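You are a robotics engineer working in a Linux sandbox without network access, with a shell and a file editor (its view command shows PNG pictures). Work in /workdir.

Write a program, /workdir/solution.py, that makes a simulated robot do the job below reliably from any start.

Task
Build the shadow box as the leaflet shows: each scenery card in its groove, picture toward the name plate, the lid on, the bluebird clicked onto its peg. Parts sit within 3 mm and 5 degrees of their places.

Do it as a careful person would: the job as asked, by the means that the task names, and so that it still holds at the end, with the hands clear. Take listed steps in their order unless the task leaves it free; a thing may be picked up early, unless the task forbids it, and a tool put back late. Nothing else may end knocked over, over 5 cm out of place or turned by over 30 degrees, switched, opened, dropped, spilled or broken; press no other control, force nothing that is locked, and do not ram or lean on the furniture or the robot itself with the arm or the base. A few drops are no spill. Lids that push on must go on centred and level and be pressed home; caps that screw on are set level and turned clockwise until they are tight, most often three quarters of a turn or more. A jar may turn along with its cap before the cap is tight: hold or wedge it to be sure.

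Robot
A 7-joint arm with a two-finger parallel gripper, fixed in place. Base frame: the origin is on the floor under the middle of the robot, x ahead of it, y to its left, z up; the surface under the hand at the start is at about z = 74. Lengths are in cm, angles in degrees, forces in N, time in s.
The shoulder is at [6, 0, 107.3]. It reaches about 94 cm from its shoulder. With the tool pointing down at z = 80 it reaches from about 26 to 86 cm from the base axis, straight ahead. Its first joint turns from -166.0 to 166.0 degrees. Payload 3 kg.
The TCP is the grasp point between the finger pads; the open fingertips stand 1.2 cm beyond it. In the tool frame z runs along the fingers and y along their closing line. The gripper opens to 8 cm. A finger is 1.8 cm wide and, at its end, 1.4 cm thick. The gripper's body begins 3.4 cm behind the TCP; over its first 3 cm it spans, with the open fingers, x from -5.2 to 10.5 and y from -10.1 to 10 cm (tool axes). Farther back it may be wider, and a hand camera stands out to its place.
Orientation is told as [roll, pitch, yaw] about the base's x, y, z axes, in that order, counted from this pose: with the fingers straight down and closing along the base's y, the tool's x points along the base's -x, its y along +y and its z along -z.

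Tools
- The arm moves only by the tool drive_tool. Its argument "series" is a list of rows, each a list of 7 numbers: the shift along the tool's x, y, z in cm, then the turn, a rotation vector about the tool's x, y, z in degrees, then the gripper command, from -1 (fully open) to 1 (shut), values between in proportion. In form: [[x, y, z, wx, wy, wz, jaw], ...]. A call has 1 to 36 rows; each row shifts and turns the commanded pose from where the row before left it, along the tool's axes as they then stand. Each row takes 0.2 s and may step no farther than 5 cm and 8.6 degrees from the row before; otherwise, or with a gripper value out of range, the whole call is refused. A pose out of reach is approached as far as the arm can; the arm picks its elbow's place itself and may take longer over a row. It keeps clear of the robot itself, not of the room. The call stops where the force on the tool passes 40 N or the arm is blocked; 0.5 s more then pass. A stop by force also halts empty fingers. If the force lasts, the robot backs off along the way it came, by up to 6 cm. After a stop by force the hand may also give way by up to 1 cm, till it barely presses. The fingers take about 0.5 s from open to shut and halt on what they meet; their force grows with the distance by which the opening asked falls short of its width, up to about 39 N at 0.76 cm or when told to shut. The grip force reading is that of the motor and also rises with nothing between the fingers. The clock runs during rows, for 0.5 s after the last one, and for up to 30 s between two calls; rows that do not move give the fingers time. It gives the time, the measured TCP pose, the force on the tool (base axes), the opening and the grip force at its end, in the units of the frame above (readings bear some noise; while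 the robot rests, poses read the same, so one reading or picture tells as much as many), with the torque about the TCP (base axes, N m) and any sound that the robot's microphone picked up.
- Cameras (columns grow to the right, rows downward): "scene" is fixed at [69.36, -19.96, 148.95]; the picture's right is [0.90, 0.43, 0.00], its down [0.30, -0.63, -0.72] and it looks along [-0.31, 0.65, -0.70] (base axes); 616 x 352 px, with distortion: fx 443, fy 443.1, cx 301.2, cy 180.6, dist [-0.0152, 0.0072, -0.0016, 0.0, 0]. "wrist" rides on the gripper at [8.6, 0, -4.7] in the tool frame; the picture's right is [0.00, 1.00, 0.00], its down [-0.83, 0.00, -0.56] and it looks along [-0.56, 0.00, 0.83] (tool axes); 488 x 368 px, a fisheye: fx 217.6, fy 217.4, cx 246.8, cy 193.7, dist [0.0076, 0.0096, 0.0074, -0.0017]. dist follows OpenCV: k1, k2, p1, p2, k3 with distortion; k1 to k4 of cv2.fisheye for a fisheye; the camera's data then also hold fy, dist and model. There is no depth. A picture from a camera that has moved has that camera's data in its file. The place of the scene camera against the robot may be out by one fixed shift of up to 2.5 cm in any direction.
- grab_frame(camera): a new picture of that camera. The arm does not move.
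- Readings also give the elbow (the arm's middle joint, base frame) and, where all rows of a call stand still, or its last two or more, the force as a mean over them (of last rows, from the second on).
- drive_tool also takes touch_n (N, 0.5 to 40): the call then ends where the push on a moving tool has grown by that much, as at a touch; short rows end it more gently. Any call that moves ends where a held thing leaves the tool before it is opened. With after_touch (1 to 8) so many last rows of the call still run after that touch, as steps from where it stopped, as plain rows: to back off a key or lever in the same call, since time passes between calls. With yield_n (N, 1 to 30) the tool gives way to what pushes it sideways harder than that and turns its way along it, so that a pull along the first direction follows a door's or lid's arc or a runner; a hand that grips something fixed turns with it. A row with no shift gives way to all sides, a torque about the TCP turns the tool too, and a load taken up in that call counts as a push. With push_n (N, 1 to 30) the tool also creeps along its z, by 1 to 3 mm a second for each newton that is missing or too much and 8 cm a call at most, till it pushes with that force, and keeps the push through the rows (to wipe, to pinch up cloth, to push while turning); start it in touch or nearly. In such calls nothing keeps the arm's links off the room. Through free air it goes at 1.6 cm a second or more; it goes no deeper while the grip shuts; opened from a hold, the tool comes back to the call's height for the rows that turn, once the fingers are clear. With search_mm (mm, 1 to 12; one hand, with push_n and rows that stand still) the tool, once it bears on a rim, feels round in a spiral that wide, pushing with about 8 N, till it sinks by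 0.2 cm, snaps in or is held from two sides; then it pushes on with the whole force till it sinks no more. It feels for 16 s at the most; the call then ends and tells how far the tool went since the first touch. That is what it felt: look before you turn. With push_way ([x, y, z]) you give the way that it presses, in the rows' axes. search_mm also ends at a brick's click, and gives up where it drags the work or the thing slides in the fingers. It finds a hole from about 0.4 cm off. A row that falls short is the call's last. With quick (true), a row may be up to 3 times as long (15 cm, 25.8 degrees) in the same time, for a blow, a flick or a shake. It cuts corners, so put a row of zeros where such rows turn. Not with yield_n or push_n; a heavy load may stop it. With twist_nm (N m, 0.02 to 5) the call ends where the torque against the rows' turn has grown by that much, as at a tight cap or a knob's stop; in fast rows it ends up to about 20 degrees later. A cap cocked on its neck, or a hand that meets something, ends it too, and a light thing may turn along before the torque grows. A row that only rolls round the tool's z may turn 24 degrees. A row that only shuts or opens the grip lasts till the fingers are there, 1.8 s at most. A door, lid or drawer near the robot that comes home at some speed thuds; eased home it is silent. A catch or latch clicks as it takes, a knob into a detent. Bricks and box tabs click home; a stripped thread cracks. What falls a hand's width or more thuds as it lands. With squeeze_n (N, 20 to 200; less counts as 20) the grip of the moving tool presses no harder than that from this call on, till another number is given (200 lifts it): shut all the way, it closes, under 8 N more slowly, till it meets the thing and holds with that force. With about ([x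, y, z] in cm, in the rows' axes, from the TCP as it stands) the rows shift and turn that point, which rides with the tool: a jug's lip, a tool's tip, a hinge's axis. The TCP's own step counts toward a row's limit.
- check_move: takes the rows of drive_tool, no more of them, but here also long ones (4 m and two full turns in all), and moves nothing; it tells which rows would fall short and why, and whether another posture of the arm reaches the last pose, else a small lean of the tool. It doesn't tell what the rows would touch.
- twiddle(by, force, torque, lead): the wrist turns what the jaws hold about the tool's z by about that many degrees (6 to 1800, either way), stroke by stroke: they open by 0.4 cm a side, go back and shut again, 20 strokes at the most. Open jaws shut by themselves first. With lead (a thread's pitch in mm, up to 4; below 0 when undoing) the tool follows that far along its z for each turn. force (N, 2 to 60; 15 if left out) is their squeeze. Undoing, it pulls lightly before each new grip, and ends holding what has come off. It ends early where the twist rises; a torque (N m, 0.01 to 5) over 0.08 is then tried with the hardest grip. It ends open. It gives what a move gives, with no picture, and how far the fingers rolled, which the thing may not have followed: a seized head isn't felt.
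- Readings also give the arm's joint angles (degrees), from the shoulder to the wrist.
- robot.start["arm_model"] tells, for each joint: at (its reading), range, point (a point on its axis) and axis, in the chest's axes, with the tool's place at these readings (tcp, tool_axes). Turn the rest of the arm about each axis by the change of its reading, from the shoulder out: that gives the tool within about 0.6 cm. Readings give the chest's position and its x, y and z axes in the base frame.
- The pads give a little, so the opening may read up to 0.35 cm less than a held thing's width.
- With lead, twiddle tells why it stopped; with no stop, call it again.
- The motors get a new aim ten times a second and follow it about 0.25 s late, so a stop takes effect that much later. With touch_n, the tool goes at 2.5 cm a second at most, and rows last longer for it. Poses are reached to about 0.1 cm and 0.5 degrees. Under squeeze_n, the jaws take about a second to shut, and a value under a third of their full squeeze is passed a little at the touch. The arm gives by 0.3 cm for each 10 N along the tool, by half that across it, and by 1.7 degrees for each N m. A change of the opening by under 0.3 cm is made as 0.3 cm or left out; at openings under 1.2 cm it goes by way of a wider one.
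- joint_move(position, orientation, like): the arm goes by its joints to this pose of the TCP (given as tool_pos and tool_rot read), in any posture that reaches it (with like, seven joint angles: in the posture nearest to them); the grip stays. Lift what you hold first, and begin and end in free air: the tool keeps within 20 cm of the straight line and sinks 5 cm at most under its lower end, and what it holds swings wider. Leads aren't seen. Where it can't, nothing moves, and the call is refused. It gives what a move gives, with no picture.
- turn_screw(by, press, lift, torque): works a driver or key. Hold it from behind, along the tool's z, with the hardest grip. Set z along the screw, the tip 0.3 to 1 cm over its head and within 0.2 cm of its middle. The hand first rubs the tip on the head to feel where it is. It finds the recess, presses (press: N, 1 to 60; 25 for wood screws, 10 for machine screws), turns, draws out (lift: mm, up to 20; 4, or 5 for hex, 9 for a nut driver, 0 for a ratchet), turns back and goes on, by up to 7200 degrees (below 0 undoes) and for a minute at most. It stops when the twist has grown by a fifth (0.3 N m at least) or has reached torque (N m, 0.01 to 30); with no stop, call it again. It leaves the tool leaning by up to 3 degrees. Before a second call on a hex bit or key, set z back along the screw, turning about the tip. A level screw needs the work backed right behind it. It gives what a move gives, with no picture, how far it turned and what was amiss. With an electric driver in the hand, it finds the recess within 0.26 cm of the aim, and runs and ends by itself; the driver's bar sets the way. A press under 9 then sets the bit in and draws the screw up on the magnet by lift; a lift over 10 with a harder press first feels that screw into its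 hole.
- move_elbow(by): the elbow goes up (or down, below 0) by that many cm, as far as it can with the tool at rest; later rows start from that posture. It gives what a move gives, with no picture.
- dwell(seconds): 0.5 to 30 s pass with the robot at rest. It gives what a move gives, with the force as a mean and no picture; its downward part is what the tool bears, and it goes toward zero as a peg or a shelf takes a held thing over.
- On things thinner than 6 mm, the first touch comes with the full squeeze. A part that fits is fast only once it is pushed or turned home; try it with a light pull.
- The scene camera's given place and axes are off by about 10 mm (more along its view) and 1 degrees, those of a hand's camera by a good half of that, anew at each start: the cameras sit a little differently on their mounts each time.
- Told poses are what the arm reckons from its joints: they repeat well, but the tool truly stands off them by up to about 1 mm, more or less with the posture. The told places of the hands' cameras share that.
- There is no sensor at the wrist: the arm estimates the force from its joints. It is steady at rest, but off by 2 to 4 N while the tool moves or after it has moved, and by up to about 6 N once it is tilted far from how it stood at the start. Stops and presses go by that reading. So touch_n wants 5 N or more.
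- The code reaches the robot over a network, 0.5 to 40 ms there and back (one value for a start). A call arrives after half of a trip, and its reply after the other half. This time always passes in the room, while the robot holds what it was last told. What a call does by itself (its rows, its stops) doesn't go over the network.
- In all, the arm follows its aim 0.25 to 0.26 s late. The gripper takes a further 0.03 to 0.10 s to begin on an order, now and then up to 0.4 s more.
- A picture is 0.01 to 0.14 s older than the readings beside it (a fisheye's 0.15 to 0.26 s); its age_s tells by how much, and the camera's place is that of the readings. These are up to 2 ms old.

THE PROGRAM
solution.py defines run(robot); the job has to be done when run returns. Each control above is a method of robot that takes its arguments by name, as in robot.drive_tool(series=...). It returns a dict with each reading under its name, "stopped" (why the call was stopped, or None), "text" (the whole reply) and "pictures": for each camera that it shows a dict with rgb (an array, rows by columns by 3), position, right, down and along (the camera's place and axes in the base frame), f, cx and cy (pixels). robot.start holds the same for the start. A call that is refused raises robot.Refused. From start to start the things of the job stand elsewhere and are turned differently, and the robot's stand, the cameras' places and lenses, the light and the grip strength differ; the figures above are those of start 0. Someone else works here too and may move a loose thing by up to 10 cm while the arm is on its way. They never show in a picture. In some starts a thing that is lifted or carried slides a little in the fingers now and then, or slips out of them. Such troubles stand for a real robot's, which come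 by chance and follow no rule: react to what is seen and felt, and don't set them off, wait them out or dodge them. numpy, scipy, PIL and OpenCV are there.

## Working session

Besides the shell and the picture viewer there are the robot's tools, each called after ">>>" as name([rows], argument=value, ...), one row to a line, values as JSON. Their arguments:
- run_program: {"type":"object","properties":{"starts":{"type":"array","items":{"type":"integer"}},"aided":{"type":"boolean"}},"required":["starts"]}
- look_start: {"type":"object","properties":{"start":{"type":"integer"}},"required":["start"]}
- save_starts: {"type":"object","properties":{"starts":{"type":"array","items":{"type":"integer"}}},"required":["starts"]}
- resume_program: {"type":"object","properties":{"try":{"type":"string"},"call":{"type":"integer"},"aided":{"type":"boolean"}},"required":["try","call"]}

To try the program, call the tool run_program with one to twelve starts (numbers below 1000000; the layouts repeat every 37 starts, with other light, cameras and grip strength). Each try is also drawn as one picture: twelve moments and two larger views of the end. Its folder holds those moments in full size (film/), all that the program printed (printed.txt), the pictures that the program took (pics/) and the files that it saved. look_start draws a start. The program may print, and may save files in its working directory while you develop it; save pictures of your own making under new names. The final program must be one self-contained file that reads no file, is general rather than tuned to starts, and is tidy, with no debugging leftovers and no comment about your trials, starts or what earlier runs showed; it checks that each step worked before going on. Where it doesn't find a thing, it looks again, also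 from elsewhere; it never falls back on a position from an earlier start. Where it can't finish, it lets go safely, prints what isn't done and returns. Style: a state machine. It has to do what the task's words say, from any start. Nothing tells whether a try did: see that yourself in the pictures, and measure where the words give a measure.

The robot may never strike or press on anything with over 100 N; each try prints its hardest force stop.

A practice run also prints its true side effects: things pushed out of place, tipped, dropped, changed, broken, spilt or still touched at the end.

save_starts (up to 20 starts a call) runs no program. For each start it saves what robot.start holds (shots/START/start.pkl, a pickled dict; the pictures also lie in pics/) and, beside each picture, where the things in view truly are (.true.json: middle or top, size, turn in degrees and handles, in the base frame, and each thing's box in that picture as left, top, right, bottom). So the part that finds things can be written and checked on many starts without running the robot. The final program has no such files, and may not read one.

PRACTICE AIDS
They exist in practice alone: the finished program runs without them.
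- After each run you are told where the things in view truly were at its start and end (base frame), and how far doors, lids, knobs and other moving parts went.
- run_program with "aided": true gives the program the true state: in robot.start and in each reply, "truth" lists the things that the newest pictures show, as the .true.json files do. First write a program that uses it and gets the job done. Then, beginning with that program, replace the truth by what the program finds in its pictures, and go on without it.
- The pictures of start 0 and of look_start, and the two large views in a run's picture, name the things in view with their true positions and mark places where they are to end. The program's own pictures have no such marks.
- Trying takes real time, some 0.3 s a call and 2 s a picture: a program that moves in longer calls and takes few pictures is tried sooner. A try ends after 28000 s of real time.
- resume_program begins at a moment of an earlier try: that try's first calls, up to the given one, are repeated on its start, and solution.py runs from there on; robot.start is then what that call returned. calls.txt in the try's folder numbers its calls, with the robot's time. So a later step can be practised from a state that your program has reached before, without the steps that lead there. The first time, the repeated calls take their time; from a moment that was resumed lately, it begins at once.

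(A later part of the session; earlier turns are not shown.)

>>> run_program(starts=[4000,4001,4002,4003,4004,4005,4006,4007,4008,4009,4010,4011])

```text
start 4000: the program ran to its end; ended at 623 s after 348 calls; force stops 0; side effects: none; picture: runs/073_start4000/film.png
truly, at the start (base frame, cm): shadow box frame middle [34.4, 48.4, 80.7], turned -44.0 degrees; blue scenery card middle [16.4, 79.4, 79.9], turned -44.0 degrees; purple scenery card middle [18.2, 58.3, 79.9], turned -44.0 degrees; teal scenery card middle [6.7, 69.3, 79.9], turned -44.0 degrees; green scenery card middle [27.9, 68.4, 79.9], turned -44.0 degrees; brown scenery card middle [13.3, 53.1, 79.9], turned -44.0 degrees; yellow scenery card middle [11.5, 74.4, 79.9], turned -44.0 degrees; red scenery card middle [22.9, 63.2, 79.9], turned -44.0 degrees; shadow box lid middle [47.5, 32.6, 77.1], turned 58.0 degrees; wooden bluebird middle [64.0, 17.6, 75.6], turned -4.0 degrees; shadow box project board middle [34.0, 48.0, 75.2], turned -44.0 degrees
truly, at the end (base frame, cm): shadow box frame middle [34.4, 48.4, 80.7], turned -44.0 degrees; blue scenery card middle [39.9, 54.3, 81.5], turned -44.0 degrees; purple scenery card middle [38.3, 52.6, 81.5], turned -43.0 degrees; teal scenery card middle [36.6, 50.8, 81.5], turned -43.0 degrees; green scenery card middle [35.0, 49.1, 81.5], turned -43.0 degrees; brown scenery card middle [33.3, 47.4, 81.5], turned -43.0 degrees; yellow scenery card middle [31.7, 45.6, 81.5], turned -44.0 degrees; red scenery card middle [30.1, 43.9, 81.5], turned -44.0 degrees; shadow box lid middle [35.1, 49.1, 88.0], turned -44.0 degrees; wooden bluebird middle [35.1, 49.1, 91.1], turned -44.0 degrees; shadow box project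 board middle [34.0, 48.0, 75.2], turned -44.0 degrees; shadow box leaflet middle [54.8, 71.3, 87.3], turned -55.0 degrees
green: stopped in row 8: the held thing left the tool; the commanded pose is now the measured one
green: the card is not in sight
The shadow box is built.

start 4001: the program ran to its end; ended at 484 s after 258 calls; force stops 0; side effects: none; picture: runs/073_start4001/film.png
truly, at the start (base frame, cm): shadow box frame middle [42.5, 38.0, 80.7], turned 138.0 degrees; blue scenery card middle [31.4, 77.2, 79.9], turned -47.0 degrees; purple scenery card middle [31.9, 55.9, 79.9], turned -47.0 degrees; teal scenery card middle [21.1, 67.7, 79.9], turned -47.0 degrees; green scenery card middle [42.2, 65.4, 79.9], turned -47.0 degrees; brown scenery card middle [26.7, 51.1, 79.9], turned -47.0 degrees; yellow scenery card middle [26.3, 72.4, 79.9], turned -47.0 degrees; red scenery card middle [36.9, 60.5, 79.9], turned -47.0 degrees; shadow box lid middle [65.4, 31.3, 77.1], turned -45.0 degrees; wooden bluebird middle [70.7, 12.5, 75.9], turned 102.0 degrees; shadow box project board middle [47.0, 44.7, 75.2], turned -47.0 degrees
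truly, at the end (base frame, cm): shadow box frame middle [42.5, 38.0, 80.7], turned 137.0 degrees; blue scenery card middle [37.0, 32.1, 81.5], turned 137.0 degrees; purple scenery card middle [38.7, 33.8, 81.5], turned 137.0 degrees; teal scenery card middle [40.3, 35.5, 81.5], turned 137.0 degrees; green scenery card middle [41.9, 37.3, 81.5], turned 137.0 degrees; brown scenery card middle [43.5, 39.1, 81.5], turned 137.0 degrees; yellow scenery card middle [45.2, 40.8, 81.5], turned 137.0 degrees; red scenery card middle [46.8, 42.6, 81.5], turned 137.0 degrees; shadow box lid middle [41.9, 37.4, 88.0], turned -43.0 degrees; wooden bluebird middle [41.9, 37.4, 91.1], turned 137.0 degrees; shadow box project board middle [47.0, 44.7, 75.2], turned -47.0 degrees
The shadow box is built.

start 4002: the program ran to its end; ended at 413 s after 248 calls; force stops 0; side effects: none; picture: runs/073_start4002/film.png
truly, at the start (base frame, cm): shadow box frame middle [59.3, -3.7, 80.7], turned -77.0 degrees; blue scenery card middle [75.3, 31.6, 79.9], turned -92.0 degrees; purple scenery card middle [60.9, 16.0, 79.9], turned -92.0 degrees; teal scenery card middle [61.3, 32.0, 79.9], turned -92.0 degrees; green scenery card middle [74.9, 15.6, 79.9], turned -92.0 degrees; brown scenery card middle [53.7, 16.2, 79.9], turned -91.0 degrees; yellow scenery card middle [68.3, 31.8, 79.9], turned -92.0 degrees; red scenery card middle [67.7, 15.8, 79.9], turned -92.0 degrees; shadow box lid middle [60.1, -24.5, 77.1], turned 93.0 degrees; wooden bluebird middle [53.6, -37.9, 75.9], turned 16.0 degrees; shadow box project board middle [63.9, -2.6, 75.2], turned -92.0 degrees
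truly, at the end (base frame, cm): shadow box frame middle [59.4, -3.4, 80.7], turned -77.0 degrees; blue scenery card middle [67.3, -1.6, 81.5], turned -77.0 degrees; purple scenery card middle [64.9, -2.2, 81.5], turned -77.0 degrees; teal scenery card middle [62.6, -2.6, 81.5], turned -77.0 degrees; green scenery card middle [60.3, -3.2, 81.5], turned -77.0 degrees; brown scenery card middle [57.9, -3.8, 81.5], turned -77.0 degrees; yellow scenery card middle [55.6, -4.4, 81.5], turned -77.0 degrees; red scenery card middle [53.3, -4.9, 81.5], turned -77.0 degrees; shadow box lid middle [60.3, -3.2, 88.0], turned 103.0 degrees; wooden bluebird middle [60.3, -3.2, 91.1], turned -76.0 degrees; shadow box project board middle [63.9, -2.6, 75.2], turned -92.0 degrees; shadow box leaflet middle [95.0, -9.4, 87.3], turned -92.0 degrees
The shadow box is built.

start 4003: the program ran to its end; ended at 436 s after 260 calls; force stops 0; side effects: none; picture: runs/073_start4003/film.png
truly, at the start (base frame, cm): shadow box frame middle [43.3, 42.0, 80.7], turned -45.0 degrees; blue scenery card middle [25.8, 73.4, 79.9], turned -45.0 degrees; purple scenery card middle [27.3, 52.1, 79.9], turned -45.0 degrees; teal scenery card middle [15.9, 63.4, 79.9], turned -45.0 degrees; green scenery card middle [37.1, 62.1, 79.9], turned -45.0 degrees; brown scenery card middle [22.2, 47.1, 79.9], turned -45.0 degrees; yellow scenery card middle [20.9, 68.4, 79.9], turned -45.0 degrees; red scenery card middle [32.1, 57.0, 79.9], turned -45.0 degrees; shadow box lid middle [56.0, 26.9, 77.1], turned -44.0 degrees; wooden bluebird middle [59.6, 10.5, 75.9], turned -138.0 degrees; shadow box project board middle [42.9, 41.6, 75.2], turned -45.0 degrees
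truly, at the end (base frame, cm): shadow box frame middle [43.3, 42.0, 80.7], turned -45.0 degrees; blue scenery card middle [49.0, 47.7, 81.5], turned -45.0 degrees; purple scenery card middle [47.3, 46.0, 81.5], turned -45.0 degrees; teal scenery card middle [45.6, 44.3, 81.5], turned -45.0 degrees; green scenery card middle [43.9, 42.7, 81.5], turned -45.0 degrees; brown scenery card middle [42.2, 41.0, 81.5], turned -45.0 degrees; yellow scenery card middle [40.5, 39.2, 81.5], turned -45.0 degrees; red scenery card middle [38.9, 37.6, 81.5], turned -44.0 degrees; shadow box lid middle [43.9, 42.7, 88.0], turned -45.0 degrees; wooden bluebird middle [43.9, 42.7, 91.1], turned -45.0 degrees; shadow box project board middle [42.9, 41.6, 75.2], turned -45.0 degrees; shadow box leaflet middle [70.5, 54.8, 87.3], turned -48.0 degrees
lid: the lid is not where it was
The shadow box is built.

start 4004: the program ran to its end; ended at 428 s after 255 calls; force stops 0; side effects: none; picture: runs/073_start4004/film.png
truly, at the start (base frame, cm): shadow box frame middle [34.2, 50.7, 80.7], turned -47.0 degrees; blue scenery card middle [18.2, 82.8, 79.9], turned -47.0 degrees; purple scenery card middle [18.7, 61.5, 79.9], turned -47.0 degrees; teal scenery card middle [7.9, 73.3, 79.9], turned -47.0 degrees; green scenery card middle [29.0, 71.0, 79.9], turned -47.0 degrees; brown scenery card middle [13.4, 56.7, 79.9], turned -47.0 degrees; yellow scenery card middle [13.0, 78.1, 79.9], turned -47.0 degrees; red scenery card middle [23.7, 66.1, 79.9], turned -47.0 degrees; shadow box lid middle [46.1, 34.1, 77.1], turned -58.0 degrees; wooden bluebird middle [59.5, 21.0, 75.9], turned 143.0 degrees; shadow box project board middle [33.8, 50.3, 75.2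], turned -47.0 degrees
truly, at the end (base frame, cm): shadow box frame middle [34.3, 50.7, 80.7], turned -47.0 degrees; blue scenery card middle [40.2, 56.2, 81.5], turned -48.0 degrees; purple scenery card middle [38.5, 54.6, 81.5], turned -47.0 degrees; teal scenery card middle [36.7, 53.0, 81.5], turned -47.0 degrees; green scenery card middle [35.0, 51.3, 81.5], turned -47.0 degrees; brown scenery card middle [33.2, 49.7, 81.5], turned -47.0 degrees; yellow scenery card middle [31.4, 48.1, 81.5], turned -47.0 degrees; red scenery card middle [29.7, 46.4, 81.5], turned -48.0 degrees; shadow box lid middle [35.0, 51.2, 88.0], turned -47.0 degrees; wooden bluebird middle [35.0, 51.2, 91.1], turned -47.0 degrees; shadow box project board middle [33.8, 50.3, 75.2], turned -47.0 degrees; shadow box leaflet middle [57.9, 71.7, 87.3], turned -36.0 degrees
The shadow box is built.

start 4005: the program ran to its end; ended at 489 s after 282 calls; force stops 0; side effects: none; picture: runs/073_start4005/film.png
truly, at the start (base frame, cm): shadow box frame middle [28.1, 52.7, 80.7], turned -45.0 degrees; blue scenery card middle [10.9, 84.2, 79.9], turned -45.0 degrees; purple scenery card middle [12.2, 63.0, 79.9], turned -45.0 degrees; teal scenery card middle [0.9, 74.3, 79.9], turned -45.0 degrees; green scenery card middle [22.1, 72.8, 79.9], turned -45.0 degrees; brown scenery card middle [7.1, 57.9, 79.9], turned -45.0 degrees; yellow scenery card middle [5.9, 79.3, 79.9], turned -45.0 degrees; red scenery card middle [17.0, 67.8, 79.9], turned -45.0 degrees; shadow box lid middle [43.9, 38.8, 77.1], turned -45.0 degrees; wooden bluebird middle [28.2, 28.9, 75.6], turned -73.0 degrees; shadow box project board middle [27.7, 52.3, 75.2], turned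 -45.0 degrees
truly, at the end (base frame, cm): shadow box frame middle [28.1, 52.6, 80.7], turned -45.0 degrees; blue scenery card middle [33.8, 58.4, 81.5], turned -45.0 degrees; purple scenery card middle [32.2, 56.7, 81.5], turned -45.0 degrees; teal scenery card middle [30.4, 55.0, 81.5], turned -45.0 degrees; green scenery card middle [28.8, 53.3, 81.5], turned -45.0 degrees; brown scenery card middle [27.0, 51.6, 81.5], turned -45.0 degrees; yellow scenery card middle [25.3, 49.9, 81.5], turned -45.0 degrees; red scenery card middle [23.7, 48.2, 81.5], turned -45.0 degrees; shadow box lid middle [28.7, 53.2, 88.0], turned -45.0 degrees; wooden bluebird middle [28.7, 53.2, 91.1], turned -45.0 degrees; shadow box project board middle [27.7, 52.3, 75.2], turned -45.0 degrees; shadow box leaflet middle [54.9, 67.7, 87.3], turned -50.0 degrees
The shadow box is built.

start 4006: the program ran to its end; ended at 236 s after 123 calls; force stops 0; side effects: none; picture: runs/073_start4006/film.png
truly, at the start (base frame, cm): shadow box frame middle [48.7, 48.8, 80.7], turned 126.0 degrees; blue scenery card middle [34.4, 81.5, 79.9], turned -47.0 degrees; purple scenery card middle [35.1, 60.3, 79.9], turned -47.0 degrees; teal scenery card middle [24.1, 72.0, 79.9], turned -47.0 degrees; green scenery card middle [45.3, 69.8, 79.9], turned -47.0 degrees; brown scenery card middle [29.8, 55.4, 79.9], turned -47.0 degrees; yellow scenery card middle [29.3, 76.7, 79.9], turned -47.0 degrees; red scenery card middle [40.0, 64.9, 79.9], turned -47.0 degrees; shadow box lid middle [75.7, 33.2, 77.1], turned -127.0 degrees; wooden bluebird middle [54.9, 36.2, 75.9], turned 107.0 degrees
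truly, at the end (base frame, cm): shadow box frame middle [48.7, 48.8, 80.7], turned 126.0 degrees; blue scenery card middle [34.4, 81.5, 79.9], turned -47.0 degrees; purple scenery card middle [35.1, 60.3, 79.9], turned -47.0 degrees; teal scenery card middle [24.1, 72.0, 79.9], turned -47.0 degrees; green scenery card middle [45.3, 69.8, 79.9], turned -47.0 degrees; brown scenery card middle [29.8, 55.4, 79.9], turned -47.0 degrees; yellow scenery card middle [29.3, 76.7, 79.9], turned -47.0 degrees; red scenery card middle [40.0, 64.9, 79.9], turned -47.0 degrees; shadow box lid middle [75.7, 33.2, 77.1], turned -127.0 degrees; wooden bluebird middle [54.9, 36.2, 75.9], turned 107.0 degrees
blue: the card is out of reach
blue: the card is out of reach
blue: the card is out of reach
blue: the card is out of reach
blue: the card is out of reach
blue: the card is out of reach
blue: the card is out of reach
blue: the card is out of reach
blue: the card is out of reach
blue: the card is out of reach
blue: the card is out of reach
blue: the card is out of reach
Not done: blue, purple, teal, green, brown, yellow, red, lid, bird

start 4007: the program ran to its end; ended at 676 s after 372 calls; force stops 0; side effects: none; picture: runs/073_start4007/film.png
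truly, at the start (base frame, cm): shadow box frame middle [51.9, 48.8, 80.7], turned -45.0 degrees; blue scenery card middle [34.6, 80.3, 79.9], turned -45.0 degrees; purple scenery card middle [36.0, 59.1, 79.9], turned -45.0 degrees; teal scenery card middle [24.7, 70.4, 79.9], turned -45.0 degrees; green scenery card middle [45.9, 68.9, 79.9], turned -45.0 degrees; brown scenery card middle [30.9, 54.0, 79.9], turned -45.0 degrees; yellow scenery card middle [29.7, 75.4, 79.9], turned -45.0 degrees; red scenery card middle [40.8, 63.9, 79.9], turned -45.0 degrees; shadow box lid middle [67.5, 38.1, 77.1], turned -52.0 degrees; wooden bluebird middle [64.0, 18.4, 75.9], turned 66.0 degrees; shadow box project board middle [51.5, 48.4, 75.2], turned -45.0 degrees
truly, at the end (base frame, cm): shadow box frame middle [52.1, 48.8, 80.7], turned -45.0 degrees; blue scenery card middle [57.9, 54.6, 81.5], turned -45.0 degrees; purple scenery card middle [56.3, 52.8, 81.5], turned -45.0 degrees; teal scenery card middle [54.4, 51.2, 81.5], turned -45.0 degrees; green scenery card middle [52.8, 49.4, 81.5], turned -45.0 degrees; brown scenery card middle [51.0, 47.8, 81.5], turned -45.0 degrees; yellow scenery card middle [49.4, 46.1, 81.5], turned -45.0 degrees; red scenery card middle [47.6, 44.5, 81.5], turned -45.0 degrees; shadow box lid middle [52.9, 49.4, 88.0], turned -45.0 degrees; wooden bluebird middle [52.9, 49.4, 91.1], turned -46.0 degrees; shadow box project board middle [51.5, 48.4, 75.2], turned -45.0 degrees; shadow box leaflet middle [79.2, 66.9, 87.3], turned -53.0 degrees
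blue: stopped in row 9: the held thing left the tool; the commanded pose is now the measured one
The shadow box is built.

start 4008: the program ran to its end; ended at 500 s after 271 calls; force stops 0; side effects: none; picture: runs/073_start4008/film.png
truly, at the start (base frame, cm): shadow box frame middle [53.7, 27.8, 80.7], turned 51.0 degrees; blue scenery card middle [31.1, 69.8, 79.9], turned -45.0 degrees; purple scenery card middle [32.5, 48.5, 79.9], turned -45.0 degrees; teal scenery card middle [21.2, 59.9, 79.9], turned -45.0 degrees; green scenery card middle [42.4, 58.5, 79.9], turned -45.0 degrees; brown scenery card middle [27.4, 43.5, 79.9], turned -45.0 degrees; yellow scenery card middle [26.1, 64.8, 79.9], turned -45.0 degrees; red scenery card middle [37.3, 53.4, 79.9], turned -45.0 degrees; shadow box lid middle [78.9, 9.2, 77.1], turned 169.0 degrees; wooden bluebird middle [53.6, 9.3, 75.5], turned -115.0 degrees
truly, at the end (base frame, cm): shadow box frame middle [53.8, 27.5, 80.7], turned 51.0 degrees; blue scenery card middle [47.6, 32.6, 81.5], turned 51.0 degrees; purple scenery card middle [49.5, 31.1, 81.5], turned 51.0 degrees; teal scenery card middle [51.3, 29.5, 81.5], turned 51.0 degrees; green scenery card middle [53.2, 28.1, 81.5], turned 51.0 degrees; brown scenery card middle [55.1, 26.6, 81.5], turned 51.0 degrees; yellow scenery card middle [56.9, 25.1, 81.5], turned 51.0 degrees; red scenery card middle [58.8, 23.6, 81.5], turned 51.0 degrees; shadow box lid middle [53.2, 28.0, 88.0], turned -129.0 degrees; wooden bluebird middle [53.2, 28.0, 91.1], turned 52.0 degrees; shadow box project board middle [48.1, 38.0, 75.2], turned -45.0 degrees; shadow box leaflet middle [63.4, 64.0, 87.3], turned -40.0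 degrees
The shadow box is built.

start 4009: the program ran to its end; ended at 545 s after 310 calls; force stops 0; side effects: none; picture: runs/073_start4009/film.png
truly, at the start (base frame, cm): shadow box frame middle [46.1, 56.0, 80.7], turned -56.0 degrees; blue scenery card middle [26.0, 84.4, 79.9], turned -45.0 degrees; purple scenery card middle [27.6, 63.2, 79.9], turned -45.0 degrees; teal scenery card middle [16.2, 74.4, 79.9], turned -45.0 degrees; green scenery card middle [37.4, 73.2, 79.9], turned -45.0 degrees; brown scenery card middle [22.5, 58.1, 79.9], turned -45.0 degrees; yellow scenery card middle [21.1, 79.4, 79.9], turned -45.0 degrees; red scenery card middle [32.3, 68.0, 79.9], turned -45.0 degrees; shadow box lid middle [54.6, 33.2, 77.1], turned -148.0 degrees; wooden bluebird middle [74.1, 29.1, 75.9], turned 50.0 degrees; shadow box project board middle [43.2, 52.7, 75.2], turned -45.0 degrees
truly, at the end (base frame, cm): shadow box frame middle [46.1, 56.0, 80.7], turned -56.0 degrees; blue scenery card middle [52.8, 60.5, 81.5], turned -56.0 degrees; purple scenery card middle [50.8, 59.2, 81.5], turned -56.0 degrees; teal scenery card middle [48.8, 57.8, 81.5], turned -56.0 degrees; green scenery card middle [46.8, 56.5, 81.5], turned -56.0 degrees; brown scenery card middle [44.8, 55.2, 81.5], turned -56.0 degrees; yellow scenery card middle [42.9, 53.8, 81.5], turned -56.0 degrees; red scenery card middle [40.8, 52.4, 81.5], turned -56.0 degrees; shadow box lid middle [46.8, 56.4, 88.0], turned 124.0 degrees; wooden bluebird middle [46.8, 56.4, 91.1], turned -56.0 degrees; shadow box project board middle [43.2, 52.7, 75.2], turned -45.0 degrees; shadow box leaflet middle [62.7, 80.6, 87.3], turned -51.0 degrees
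bird: the bird is not where it was
The shadow box is built.

start 4010: the program ran to its end; ended at 432 s after 248 calls; force stops 0; side effects: none; picture: runs/073_start4010/film.png
truly, at the start (base frame, cm): shadow box frame middle [59.2, -1.4, 80.7], turned -6.0 degrees; blue scenery card middle [73.3, 34.0, 79.9], turned -89.0 degrees; purple scenery card middle [59.5, 17.9, 79.9], turned -89.0 degrees; teal scenery card middle [59.3, 33.9, 79.9], turned -89.0 degrees; green scenery card middle [73.5, 18.0, 79.9], turned -89.0 degrees; brown scenery card middle [52.3, 17.8, 79.9], turned -89.0 degrees; yellow scenery card middle [66.3, 34.0, 79.9], turned -89.0 degrees; red scenery card middle [66.3, 18.0, 79.9], turned -89.0 degrees; shadow box lid middle [65.4, -21.5, 77.1], turned -89.0 degrees; wooden bluebird middle [61.1, -40.0, 75.9], turned -55.0 degrees
truly, at the end (base frame, cm): shadow box frame middle [59.2, -1.3, 80.7], turned -5.0 degrees; blue scenery card middle [60.0, 6.7, 81.5], turned -5.0 degrees; purple scenery card middle [59.8, 4.4, 81.5], turned -5.0 degrees; teal scenery card middle [59.5, 2.0, 81.5], turned -5.0 degrees; green scenery card middle [59.3, -0.4, 81.5], turned -6.0 degrees; brown scenery card middle [59.0, -2.8, 81.5], turned -5.0 degrees; yellow scenery card middle [58.9, -5.2, 81.5], turned -5.0 degrees; red scenery card middle [58.6, -7.5, 81.5], turned -5.0 degrees; shadow box lid middle [59.2, -0.4, 88.0], turned 174.0 degrees; wooden bluebird middle [59.2, -0.4, 91.1], turned -6.0 degrees; shadow box project board middle [63.2, -0.6, 75.2], turned -89.0 degrees
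The shadow box is built.

start 4011: the program ran to its end; ended at 437 s after 259 calls; force stops 0; side effects: none; picture: runs/073_start4011/film.png
truly, at the start (base frame, cm): shadow box frame middle [40.0, 38.7, 80.7], turned -47.0 degrees; blue scenery card middle [23.7, 70.7, 79.9], turned -47.0 degrees; purple scenery card middle [24.4, 49.4, 79.9], turned -47.0 degrees; teal scenery card middle [13.5, 61.1, 79.9], turned -47.0 degrees; green scenery card middle [34.6, 58.9, 79.9], turned -47.0 degrees; brown scenery card middle [19.1, 44.5, 79.9], turned -47.0 degrees; yellow scenery card middle [18.6, 65.9, 79.9], turned -47.0 degrees; red scenery card middle [29.3, 54.0, 79.9], turned -47.0 degrees; shadow box lid middle [51.6, 20.4, 77.1], turned 124.0 degrees; wooden bluebird middle [57.5, 7.8, 75.9], turned 58.0 degrees; shadow box project board middle [39.5, 38.3, 75.2], turned -47.0 degrees; shadow box leaflet middle [55.5, 67.3, 87.3], turned -44.0 degrees
truly, at the end (base frame, cm): shadow box frame middle [40.0, 38.6, 80.7], turned -47.0 degrees; blue scenery card middle [45.9, 44.2, 81.5], turned -47.0 degrees; purple scenery card middle [44.2, 42.5, 81.5], turned -47.0 degrees; teal scenery card middle [42.4, 40.9, 81.5], turned -47.0 degrees; green scenery card middle [40.6, 39.3, 81.5], turned -47.0 degrees; brown scenery card middle [38.9, 37.6, 81.5], turned -47.0 degrees; yellow scenery card middle [37.1, 36.0, 81.5], turned -47.0 degrees; red scenery card middle [35.4, 34.4, 81.5], turned -47.0 degrees; shadow box lid middle [40.8, 39.2, 88.0], turned 133.0 degrees; wooden bluebird middle [40.8, 39.2, 91.1], turned -47.0 degrees; shadow box project board middle [39.5, 38.3, 75.2], turned -47.0 degrees; shadow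 box leaflet middle [55.5, 67.3, 87.3], turned -44.0 degrees
lid: the lid is not where it was
The shadow box is built.
```

```bash
cd /workdir; sed -n '/def choose_stand_grip/,/def find_card/p' src/80_job.py; sed -n 1,105p src/75_grips.py
```

```text
    def choose_stand_grip(self, card):
        """The plainest grip that is in reach: how the fingers tip the card, and the tool's pose on it."""
        arm, bench, colour = self.arm, self.bench, self.part
        near, groove = np.sign(apply(inverse(card), arm.shoulder)), bench.groove(colour)
        spins = sorted((0, 180), key=lambda spin: max(abs(arm.roll(T @ plain_grip(spin))) for T in (card, groove)))
        for side, (tip, offset, lean), spin in product((near[0], -near[0]), STAND_GRIPS, spins):
            tipped, grip = turn(x=-near[1] * tip), plain_grip(spin)
            if lean:
                grip = CARD_TOP @ shift(x=side * offset, z=-0.3) @ turn(y=side * lean) @ turn(z=spin) @ FLIP
            tool = card @ tipped @ grip
            if (arm.reaches(tool, shift(z=14.5) @ tool) and bench.hand_room(2.4, tool, colour) > 0.55
                    and bench.room(finger_solids(0.2), tool, colour) > 0.2
                    and bench.can_go(tool, shift(z=14.5) @ tool, groove @ plain_grip(spin))):
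                return tipped, grip
        raise Setback("the card is out of reach")

    def pick_card(self):
        arm, bench, colour = self.arm, self.bench, self.part
        bench.untwist()
        card = bench.board @ bench.waiting[colour]
        tipped, grip = self.choose_stand_grip(card)
        near = np.sign(apply(inverse(card), arm.shoulder)[1])
        arm.jaw = -1.0
        views = [bench.look_from(card @ shift(y=near * 6.5, z=8) @ grip)]
        arm.move(card @ shift(y=near * 2.5, z=7) @ grip)
        views.append(bench.look())
        screens = bench.obstacles(colour, "stands")
        costs = dict(zip(bench.waiting, face_costs(card, bench.waiting, views, screens, STAND_LEANS)[0]))
        if min(costs.values()) < min(costs[colour] - 0.15, 0.35):
            bench.sort_cards(list(bench.waiting), list(bench.waiting.values()))
            raise Setback("another card is in this stand")
        seen = best_of(fit(CARD_SHAPES[colour], card @ turn(x=lean), views, (1, 0.1, 0.05, 3, 0.05, 1), (6, 4, 3, 2, 2),
                           screens) for lean in STAND_LEANS)
        if seen.score < 0.55:
            bench.fallen[colour] = bench.board @ bench.waiting.pop(colour)
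            raise Setback("the card is not in its stand")
        front, back = face_costs(seen.pose, [colour], views, screens)[:, 0]
        if back < front - 0.2:
            bench.waiting[colour] = bench.waiting[colour] @ turn(z=180)
            raise Setback("the card faces the other way")
        card = upright(seen.pose @ shift(z=STAND_HEIGHT / 2)) @ shift(z=-STAND_HEIGHT / 2) @ tipped
        self.take([card_solid(colour)], card, card @ grip, 2.4, CARD_FACES)
        bench.held = centred(bench.held)
        del bench.waiting[colour]
        arm.move(card @ shift(z=2.2) @ inverse(card) @ arm.tool, step=0.5)
        return self.slot_card

    def regrip_card(self):
        """Stands the card on the mat, loose between the fingers, and slides these along it to a better grip."""
        arm, bench, colour = self.arm, self.bench, self.part
        bench.untwist()
        stance, grip = next_regrip(bench.held)
        ends = arm.tool[:3, 3], bench.frame[:3, 3]

        def bother(card):
            return sum(norm(apply(card, CARD_MIDDLE) - end) for end in ends) / 10 + abs(arm.roll(card @ grip)) / 60

        def suits(card, spare):
            tools = card @ inverse(bench.held), card @ grip
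            return (beyond_mat(apply(card, corners_of(bench.load)), bench.board).max() < -1
                    and all(arm.stretch(T) < 71 - 2 * spare and abs(arm.roll(T)) < 170 - 14 * spare for T in tools)
                    and bench.room(bench.load, card) > spare
                    and all(bench.hand_room(NARROW, T) > 0.6 * spare for T in tools)
                    and bench.can_go(tools[0], then=tools[1:]))

        cards = sorted((spot @ turn(z=yaw) @ stance for spot in bench.mat_spots(2.5) for yaw in range(0, 360, 15)),
                       key=bother)
        card = next((card for spare in (2.5, 1.5, 0.9) for card in cards if suits(card, spare)), None)
        if card is None:
            raise Setback("there is no room to stand the card")
        bench.go(shift(z=4) @ card @ inverse(bench.held))
        touched = arm.feel(shift(z=-5.5) @ arm.tool, step=0.3)
        spot = upright(arm.tool @ bench.held @ inverse(stance))
        if not touched or spot[2, 3] - bench.board[2, 3] > 2.4:
            raise Setback("the card does not stand on the mat")
        spot[2, 3] = bench.board[2, 3]
        source = self.source
        self.let_go(NARROW)
        bench.fallen[colour] = card = spot @ stance
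        deeper = min(apply(card, corners_of([card_solid(colour)]))[:, 2].max() - arm.tool[2, 3], 0)
        with suppress(Setback):  # however far the fingers get, they have to shut again, or the card falls over
            arm.move(shift(z=deeper) @ arm.tool, card @ grip, step=1)
        self.shut_on([card_solid(colour)], card, NARROW, CARD_FACES)
        bench.held, self.source = centred(bench.held), source
        del bench.fallen[colour]
        return self.slot_card

    def slot_card(self):
        """The card has little play between the walls, so it goes in aslant, one lower corner after the other."""
        arm, bench, colour = self.arm, self.bench, self.part
        depth, near = FRAME_HEIGHT - FRAME_FLOOR, np.sign(apply(inverse(bench.frame), arm.shoulder)[0])
        corner = shift(x=near * CARD_WIDTH / 2)

        def tool_for(height, aside=0.0, slant=0.0):
            card = shift(near * aside, 0, height) @ corner @ turn(y=near * slant) @ inverse(corner)
            return bench.groove(colour) @ card @ inverse(bench.held)

        def height():
            return (arm.tool @ bench.held)[2, 3] - bench.groove(colour)[2, 3]

        if not is_plain(bench.held):
            return self.regrip_card
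        view = bench.look_from(tool_for(depth + 3) @ shift(x=-4))
        bench.track_frame(view)
        view.screens = []
        seen = (fit_knocked_card if self.knocked else fit_held_card)(view, arm.tool @ bench.held, colour)
        if seen.score > 0.33:
            bench.held = inverse(arm.tool) @ seen.pose
        if self.jammed or not is_plain(bench.held):
            return self.regrip_card
        arm.move(tool_for(depth + 1.5, -0.3, 8), step=2)
        bench.track_frame(bench.look())
        tip, middle = (bench.held @ corner)[:3, 3], apply(bench.held, CARD_MIDDLE)
        end = max(CARD_HEIGHT - 0.6 - inverse(bench.held)[2, 3], 0.1)  # the fingers are wider further up
        stuck = (arm.feel(*(arm.slid(tool_for(depth + z, -0.3, 8), tip) for z in (1.2, -0.9)), force=10, step=0.25)
                 or arm.feel(tool_for(depth - 0.9, 0.1, 8), tool_for(depth - 1.3, 0.2), force=10, step=0.25)
                 or arm.feel(*(arm.slid(tool_for(z), middle) for z in (depth - 1.8, end)), force=10))
        if stuck and height() > end + 2.3:
            self.jammed = True
            arm.rise(depth + 2 - height())
            raise Setback("the card does not go into its groove")
        self.let_go(NARROW)
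        bench.fallen[colour], self.unchecked = bench.groove(colour), True
        arm.rise(8)
        return self.check_card

    def check_card(self):
        """Looks from the name plate's side for the card's picture, down in its groove."""
        arm, bench, colour = self.arm, self.bench, self.part
        above, groove = arm.tool, bench.groove(colour)
        screens = [(FRAME.solids + bench.slotted(), bench.frame)]
        for forward in (6, 4, 8):
            arm.move(pose(-forward * bench.frame[:3, 1]) @ above)
            view, self.unchecked = bench.look(), False
            front, back = face_costs(groove, [colour], [view])[:, 0]
            card = groove @ turn(z=180 * (back < front))
            seen = fit(CARD_SHAPES[colour], card, [view], (0.1, 0.05, 0.5, 0.3, 0.3, 0.3), (4, 3, 2), screens)
            if seen.score > 0.5 and abs(difference(card, seen.pose)[2]) < 0.4:
                if front < back:
                    del bench.fallen[colour]
                    bench.placed.append(colour)
                    self.tried = []
                    return self.next_step
                if back < front - 0.3:
                    bench.fallen[colour] = card
                    return self.lift_card
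        raise Setback("the card is not in its groove")

    # ---- a card that has got loose

    def find_card(self):


# ---------------------------------------------------------------- grips

LID_GRIP = shift(z=2.65)
BIRD_GRIP = shift(z=2.5)
CARD_FACES = (0.06, 0.4)  # the widths that the fingers may read on a card
SHUT = 0.03  # under this width the fingers hold nothing
NARROW = 1.25  # an opening at which the fingers fit between two other cards
OVERHANG = 2.4  # how far a flat card has to jut out over the table's edge for a finger to get under it

# On a card in its stand, ever further from the plain grip: tip in the stand, way off centre, lean of the hand.
STAND_GRIPS = ((0, 0, 0), (0, 4, 12), (0, 4.5, 20), (0, 5.2, 32), (1.2, 5.4, 33), (2.2, 5.6, 34))

CARD_EDGES = (0, 90, -90, 180)
# For each skew of the fingers to a card's faces: how far the lower pad reaches past the card's edge.
SKEWS = {0: 1.8, 15: 1.7, 25: 1.55, 35: 1.4, 45: 1.15}
# Places along an edge, in tenths of the way from its middle to a corner, each with a lean of the hand.
EDGE_PLACES = (*product(range(-10, 11), [0]), *product((0, 5, 10), (15, 30, 45)),
               *product((0, -5, -10), (-15, -30, -45)))

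Grip = namedtuple("Grip", "cost tool held opening width edge", defaults=[None])


def plain_grip(spin):
    """Straight down on the middle of a card's upper edge."""
    return CARD_TOP @ shift(z=-0.7) @ turn(z=spin) @ FLIP


def spin_of(held):
    return 180 * (held[1, 1] < 0)


def centred(held):
    """A flat thing's pose in the tool's axes once the pads have centred it and turned it parallel to themselves."""
    x, z = (held[:3, k] * (1, 0, 1) for k in (0, 2))
    return pose(held[:3, 3] * (1, 0, 1), Rotation.from_matrix(np.c_[x, np.cross(z, x), z]).as_matrix())


def is_plain(held):
    """Whether a card hangs straight from the middle of its upper edge."""
    return lean_of(held @ FLIP) < 3 and abs(inverse(held)[0, 3]) < 1.0


def by_faces(held):
    return abs(held[1, 1]) > 0.7


def lowest(solids, place):
    return apply(place, corners_of(solids))[:, 2].min()


def beyond_mat(points, board):
    """How far each of the points is outside the mat's edges."""
    return np.max(np.abs(apply(inverse(board), points)[:, :2]) - (BOARD_LENGTH / 2, BOARD_WIDTH / 2), axis=1)


def ground_under(points, board):
    """The level of the mat if any of the points is over it or nearly so, and else that of the table."""
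    return board[2, 3] - BOARD_THICKNESS * (beyond_mat(points, board).min() > 0.4)


def card_edge(angle):
    """The edge that is turned this far from the upper one: its middle with z outward, its length, the way across."""
    length, across = (CARD_HEIGHT, CARD_WIDTH) if angle % 180 else (CARD_WIDTH, CARD_HEIGHT)
    return pose(CARD_MIDDLE) @ turn(y=angle) @ shift(z=across / 2), length, across


def next_regrip(held):
    """How to stand a card that is held like this, and the grip to slide to: corner by corner, toward the plain one."""
    def strain(angle):
        tool = inverse(held @ card_edge(angle)[0])
        return max(-2.5 - tool[2, 3], 0) + max(lean_of(tool @ FLIP) - 50, 0) / 10 + abs(angle) / 1000

    angle = min(CARD_EDGES, key=strain)
    edge, length, across = card_edge(angle)
    way = np.copysign(1, -angle if angle % 180 else inverse(held @ edge)[0, 3])
    corner = edge @ shift(x=way * (length / 2 - 1.2), z=-0.9) @ turn(y=way * 45) @ turn(z=spin_of(held)) @ FLIP
    return shift(z=across) @ inverse(edge), corner if angle else plain_grip(spin_of(held))


def face_grips(colour, card):
    """Ways to take a loose card by its faces at an edge, the best first.

    The fingers may come at a skew from the side that looks up. As they rise, the card swings in between them.
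    """
    side, grips = 1 if card[2, 1] > 0 else -1, []
    for angle, skew, (tenths, lean) in product(CARD_EDGES, SKEWS, EDGE_PLACES):
        edge, length, _ = card_edge(angle)
        cos, sin, depth = np.cos(np.radians(skew)), np.sin(np.radians(skew)), SKEWS[skew]
        if skew and colour != "blue":
            depth = ((CARD_STILE if angle else CARD_RAIL) - 0.2) * cos - CARD_THICKNESS / 2 * sin
        width, swing = (depth * sin + CARD_THICKNESS) / cos, turn(x=-side * skew)
        cost = skew / 15 + abs(lean) / 15 + abs(tenths) / 5 + 4 * bool(tenths % 5) + abs(angle) / 25
        for opening, spin in product((max(2.4, width + 1.2),) if skew else (2.4, NARROW), (0, 180)):
            tool = (card @ edge @ shift(tenths / 10 * (length / 2 - 1.1), -side * CARD_THICKNESS / 2) @ swing
                    @ shift(0, side * width / 2, -depth / 2) @ turn(y=lean) @ shift(z=1.2 - depth / 2)
                    @ turn(z=spin) @ FLIP)
            held, tilt = centred(inverse(tool) @ card @ edge @ swing @ inverse(edge)), lean_of(tool @ FLIP)
            if tilt < 76:
                strain = max(tilt - 45, 0) / 20 + (opening == NARROW) / 2
                grips.append(Grip(cost + strain, tool, held, opening, width, angle))
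    return sorted(grips, key=lambda grip: grip.cost)
```

```bash
cd /workdir; sed -n 18,40p runs/073_start4006/calls.txt | cut -c1-170; grep -c check_move runs/073_start4006/calls.txt; ls runs | grep -E "start(10|1009|3007|2045|1046|3044)$"
```

```text
18 32.8 s grab_frame
19 39.9 s drive_tool
20 39.9 s grab_frame
21 41.9 s drive_tool
22 41.9 s grab_frame
23 44.8 s drive_tool
24 46.5 s drive_tool
25 47.7 s drive_tool
26 50.2 s drive_tool
27 50.3 s grab_frame
28 52.8 s drive_tool
29 52.8 s grab_frame
30 55.4 s drive_tool
31 55.4 s grab_frame
32 60.5 s drive_tool
33 62.3 s drive_tool
34 63.4 s drive_tool
35 67.0 s drive_tool
36 67.0 s grab_frame
37 69.5 s drive_tool
38 69.6 s grab_frame
39 72.1 s drive_tool
40 72.2 s grab_frame
0
013_start10
031_start10
032_start10
044_start1009
058_start3007
```

>>> save_starts(starts=[4006,3007,1009])

```text
shots/4006: start.pkl, pics/000_scene.true.json, pics/000_wrist.true.json
shots/3007: start.pkl, pics/000_scene.true.json, pics/000_wrist.true.json
shots/1009: start.pkl, pics/000_scene.true.json, pics/000_wrist.true.json
```

```bash
cd /workdir; work/build.sh >/dev/null; cat > work/t103.py <<'E'
import sys,pickle,json,types; sys.path.insert(0,'work')
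from lib import *
def job_for(s,dz=0,dxy=(0,0)):
    st=pickle.load(open(f'shots/{s}/start.pkl','rb'))
    tr={}
    for c in ('scene','wrist'):
        j=json.load(open(f'shots/{s}/pics/000_{c}.true.json')); j=j if isinstance(j,list) else j.get('things',j)
        for t in j: tr[t['name']]=t
    return st,tr
if __name__=='__main__':
  for s in (4006,3007,1009):
    st,tr=job_for(s); print(s,st['chest position'],st['arm_model']['point'][:2],st['chest axes'],st['tool_pos'],st['joint angles'])
    for k in tr:
        if 'blue sc' in k or 'board' in k or 'frame' in k: print('  ',{a:b for a,b in tr[k].items() if a!='box'})
E
python3 work/t103.py; grep -n "STANDS\b\|STAND_\|KEEP_OUT\|CARD_TOP\|CARD_WIDTH" src/40_kit.py; sed -n 143,168p src/40_kit.py
```

```text
4006 [-0.0, 0.0, 107.31] [[6.0, 0.0, 0.0], [6.0, 0.0, 0.0]] [[1.0, 0.0, 0.0], [0.0, 1.0, 0.0], [0.0, 0.0, 1.0]] [10.49, 41.09, 110.59] [73.9, -25.3, 8.9, 139.1, 4.1, 66.1, 80.2]
   {'name': 'shadow box frame', 'centre': [48.7, 48.8, 80.7], 'size': [15.2, 19.0, 11.7], 'yaw': 126.0, 'tilt': 0, 'foot_top_z': [74.9, 86.6]}
   {'name': 'blue scenery card', 'centre': [34.4, 81.5, 79.9], 'size': [13.0, 0.2, 10.0], 'yaw': -47.0, 'tilt': 0, 'foot_top_z': [74.9, 84.9]}
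3007 [0.0, -0.01, 107.31] [[6.0, 0.0, 0.0], [6.0, 0.0, 0.0]] [[1.0, 0.0, 0.0], [0.0, 1.0, 0.0], [0.0, 0.0, 1.0]] [32.39, 33.31, 110.3] [66.4, -23.3, -13.4, 137.4, -5.8, 65.6, 56.5]
   {'name': 'shadow box frame', 'centre': [48.7, 48.8, 80.7], 'size': [15.2, 19.0, 11.7], 'yaw': 126.0, 'tilt': 0, 'foot_top_z': [74.9, 86.6]}
   {'name': 'blue scenery card', 'centre': [34.4, 81.5, 79.9], 'size': [13.0, 0.2, 10.0], 'yaw': -47.0, 'tilt': 0, 'foot_top_z': [74.9, 84.9]}
   {'name': 'shadow box project board', 'centre': [50.2, 49.1, 75.2], 'size': [84.0, 31.0, 2.5], 'yaw': -47.0, 'tilt': 0, 'foot_top_z': [74.0, 76.5]}
1009 [-0.0, -0.0, 107.3] [[6.0, 0.0, 0.0], [6.0, 0.0, 0.0]] [[1.0, 0.0, 0.0], [0.0, 1.0, 0.0], [0.0, 0.0, 1.0]] [39.3, 11.88, 103.49] [25.0, -32.7, -5.3, 155.9, -3.5, 56.8, 22.5]
   {'name': 'shadow box frame', 'centre': [48.7, 48.8, 80.7], 'size': [15.2, 19.0, 11.7], 'yaw': 126.0, 'tilt': 0, 'foot_top_z': [74.9, 86.6]}
   {'name': 'blue scenery card', 'centre': [34.4, 81.5, 79.9], 'size': [13.0, 0.2, 10.0], 'yaw': -47.0, 'tilt': 0, 'foot_top_z': [74.9, 84.9]}
18:STANDS = [(-34.5, y) for y in (10.5, 3.5, -3.5)] + [(-18.5, y) for y in (10.5, 3.5, -3.5, -10.5)]
19:STAND_HEIGHT = 1.6
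20:STAND_LEANS = (-4, -2, 0, 2, 4)  # a card has this much play in its stand
21:CARD_WIDTH, CARD_HEIGHT, CARD_THICKNESS = 13.0, 10.0, 0.2
23:CARD_MIDDLE, CARD_TOP = np.array([0, 0, CARD_HEIGHT / 2]), shift(z=CARD_HEIGHT)
37:    for x, y in STANDS:
38:        solids += [box((x - 4.55, x + 4.55), (y + s * 0.15, y + s * 1.22), (0, STAND_HEIGHT), WOOD) for s in (-1, 1)]
45:    x, half = CARD_WIDTH / 2, CARD_THICKNESS / 2
67:    half, x = CARD_THICKNESS / 2, CARD_WIDTH / 2
76:    return (np.abs(spots[:, 0]) > CARD_WIDTH / 2 - CARD_STILE - 0.01) | (np.abs(spots[:, 2] - 5) > 5 - CARD_RAIL - 0.01)
176:STAND_BULK = [box((x - 4.55, x + 4.55), (y - 1.22, y + 1.22), (0, STAND_HEIGHT)) for x, y in STANDS]
180:KEEP_OUT = [Solid([(19, -1), (38, 26), (50, 26), (50, -1)], 0, -36, 36),

@lru_cache(maxsize=64)
def finger_solids(width, margin=0.0):
    """The fingers at this opening, in the tool's axes."""
    m, half = margin, width / 2
    return [solid for s in (-1, 1) for solid in (
        box((-0.9 - m, 0.9 + m), (s * (half - m / 2), s * (half + 1.4 + m)), (-1.1 - m, 1.2 + m)),
        box((-1.1 - m, 1.1 + m), (s * (half + 0.6), s * (half + 2.7 + m)), (-3.4, -0.9 + m)))]


def palm_solids(m=0.0):
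    return [box((-2.4 - m, 2.4 + m), (-10.2 - m, 10.2 + m), (-12, -3.4 + m)),
            box((-5.2 - m, -2.4), (-2.6 - m, 2.6 + m), (-12, -4.45 + m))]


def whole_hand(width):
    return finger_solids(width) + PALM + WRIST


PALM = palm_solids()
WRIST = [box((2.4, 10.5), (-2.8, 2.8), (-12, -5.8)), box((2.4, 12.2), (-2.8, 2.8), (-12, -7.5)),
         box((-5.5, 5.5), (-5.5, 5.5), (-28, -10.5))]
CAMERA_PLACE = np.array([8.56, 0.0, -4.77])
MOUNT_LEEWAY = (0.7,) * 6  # how far the camera may sit off its told place, in cm and degrees
SIGHT_LINE = rotation((0, -20, 0))[:, 2]  # a direction well inside the wrist picture
```

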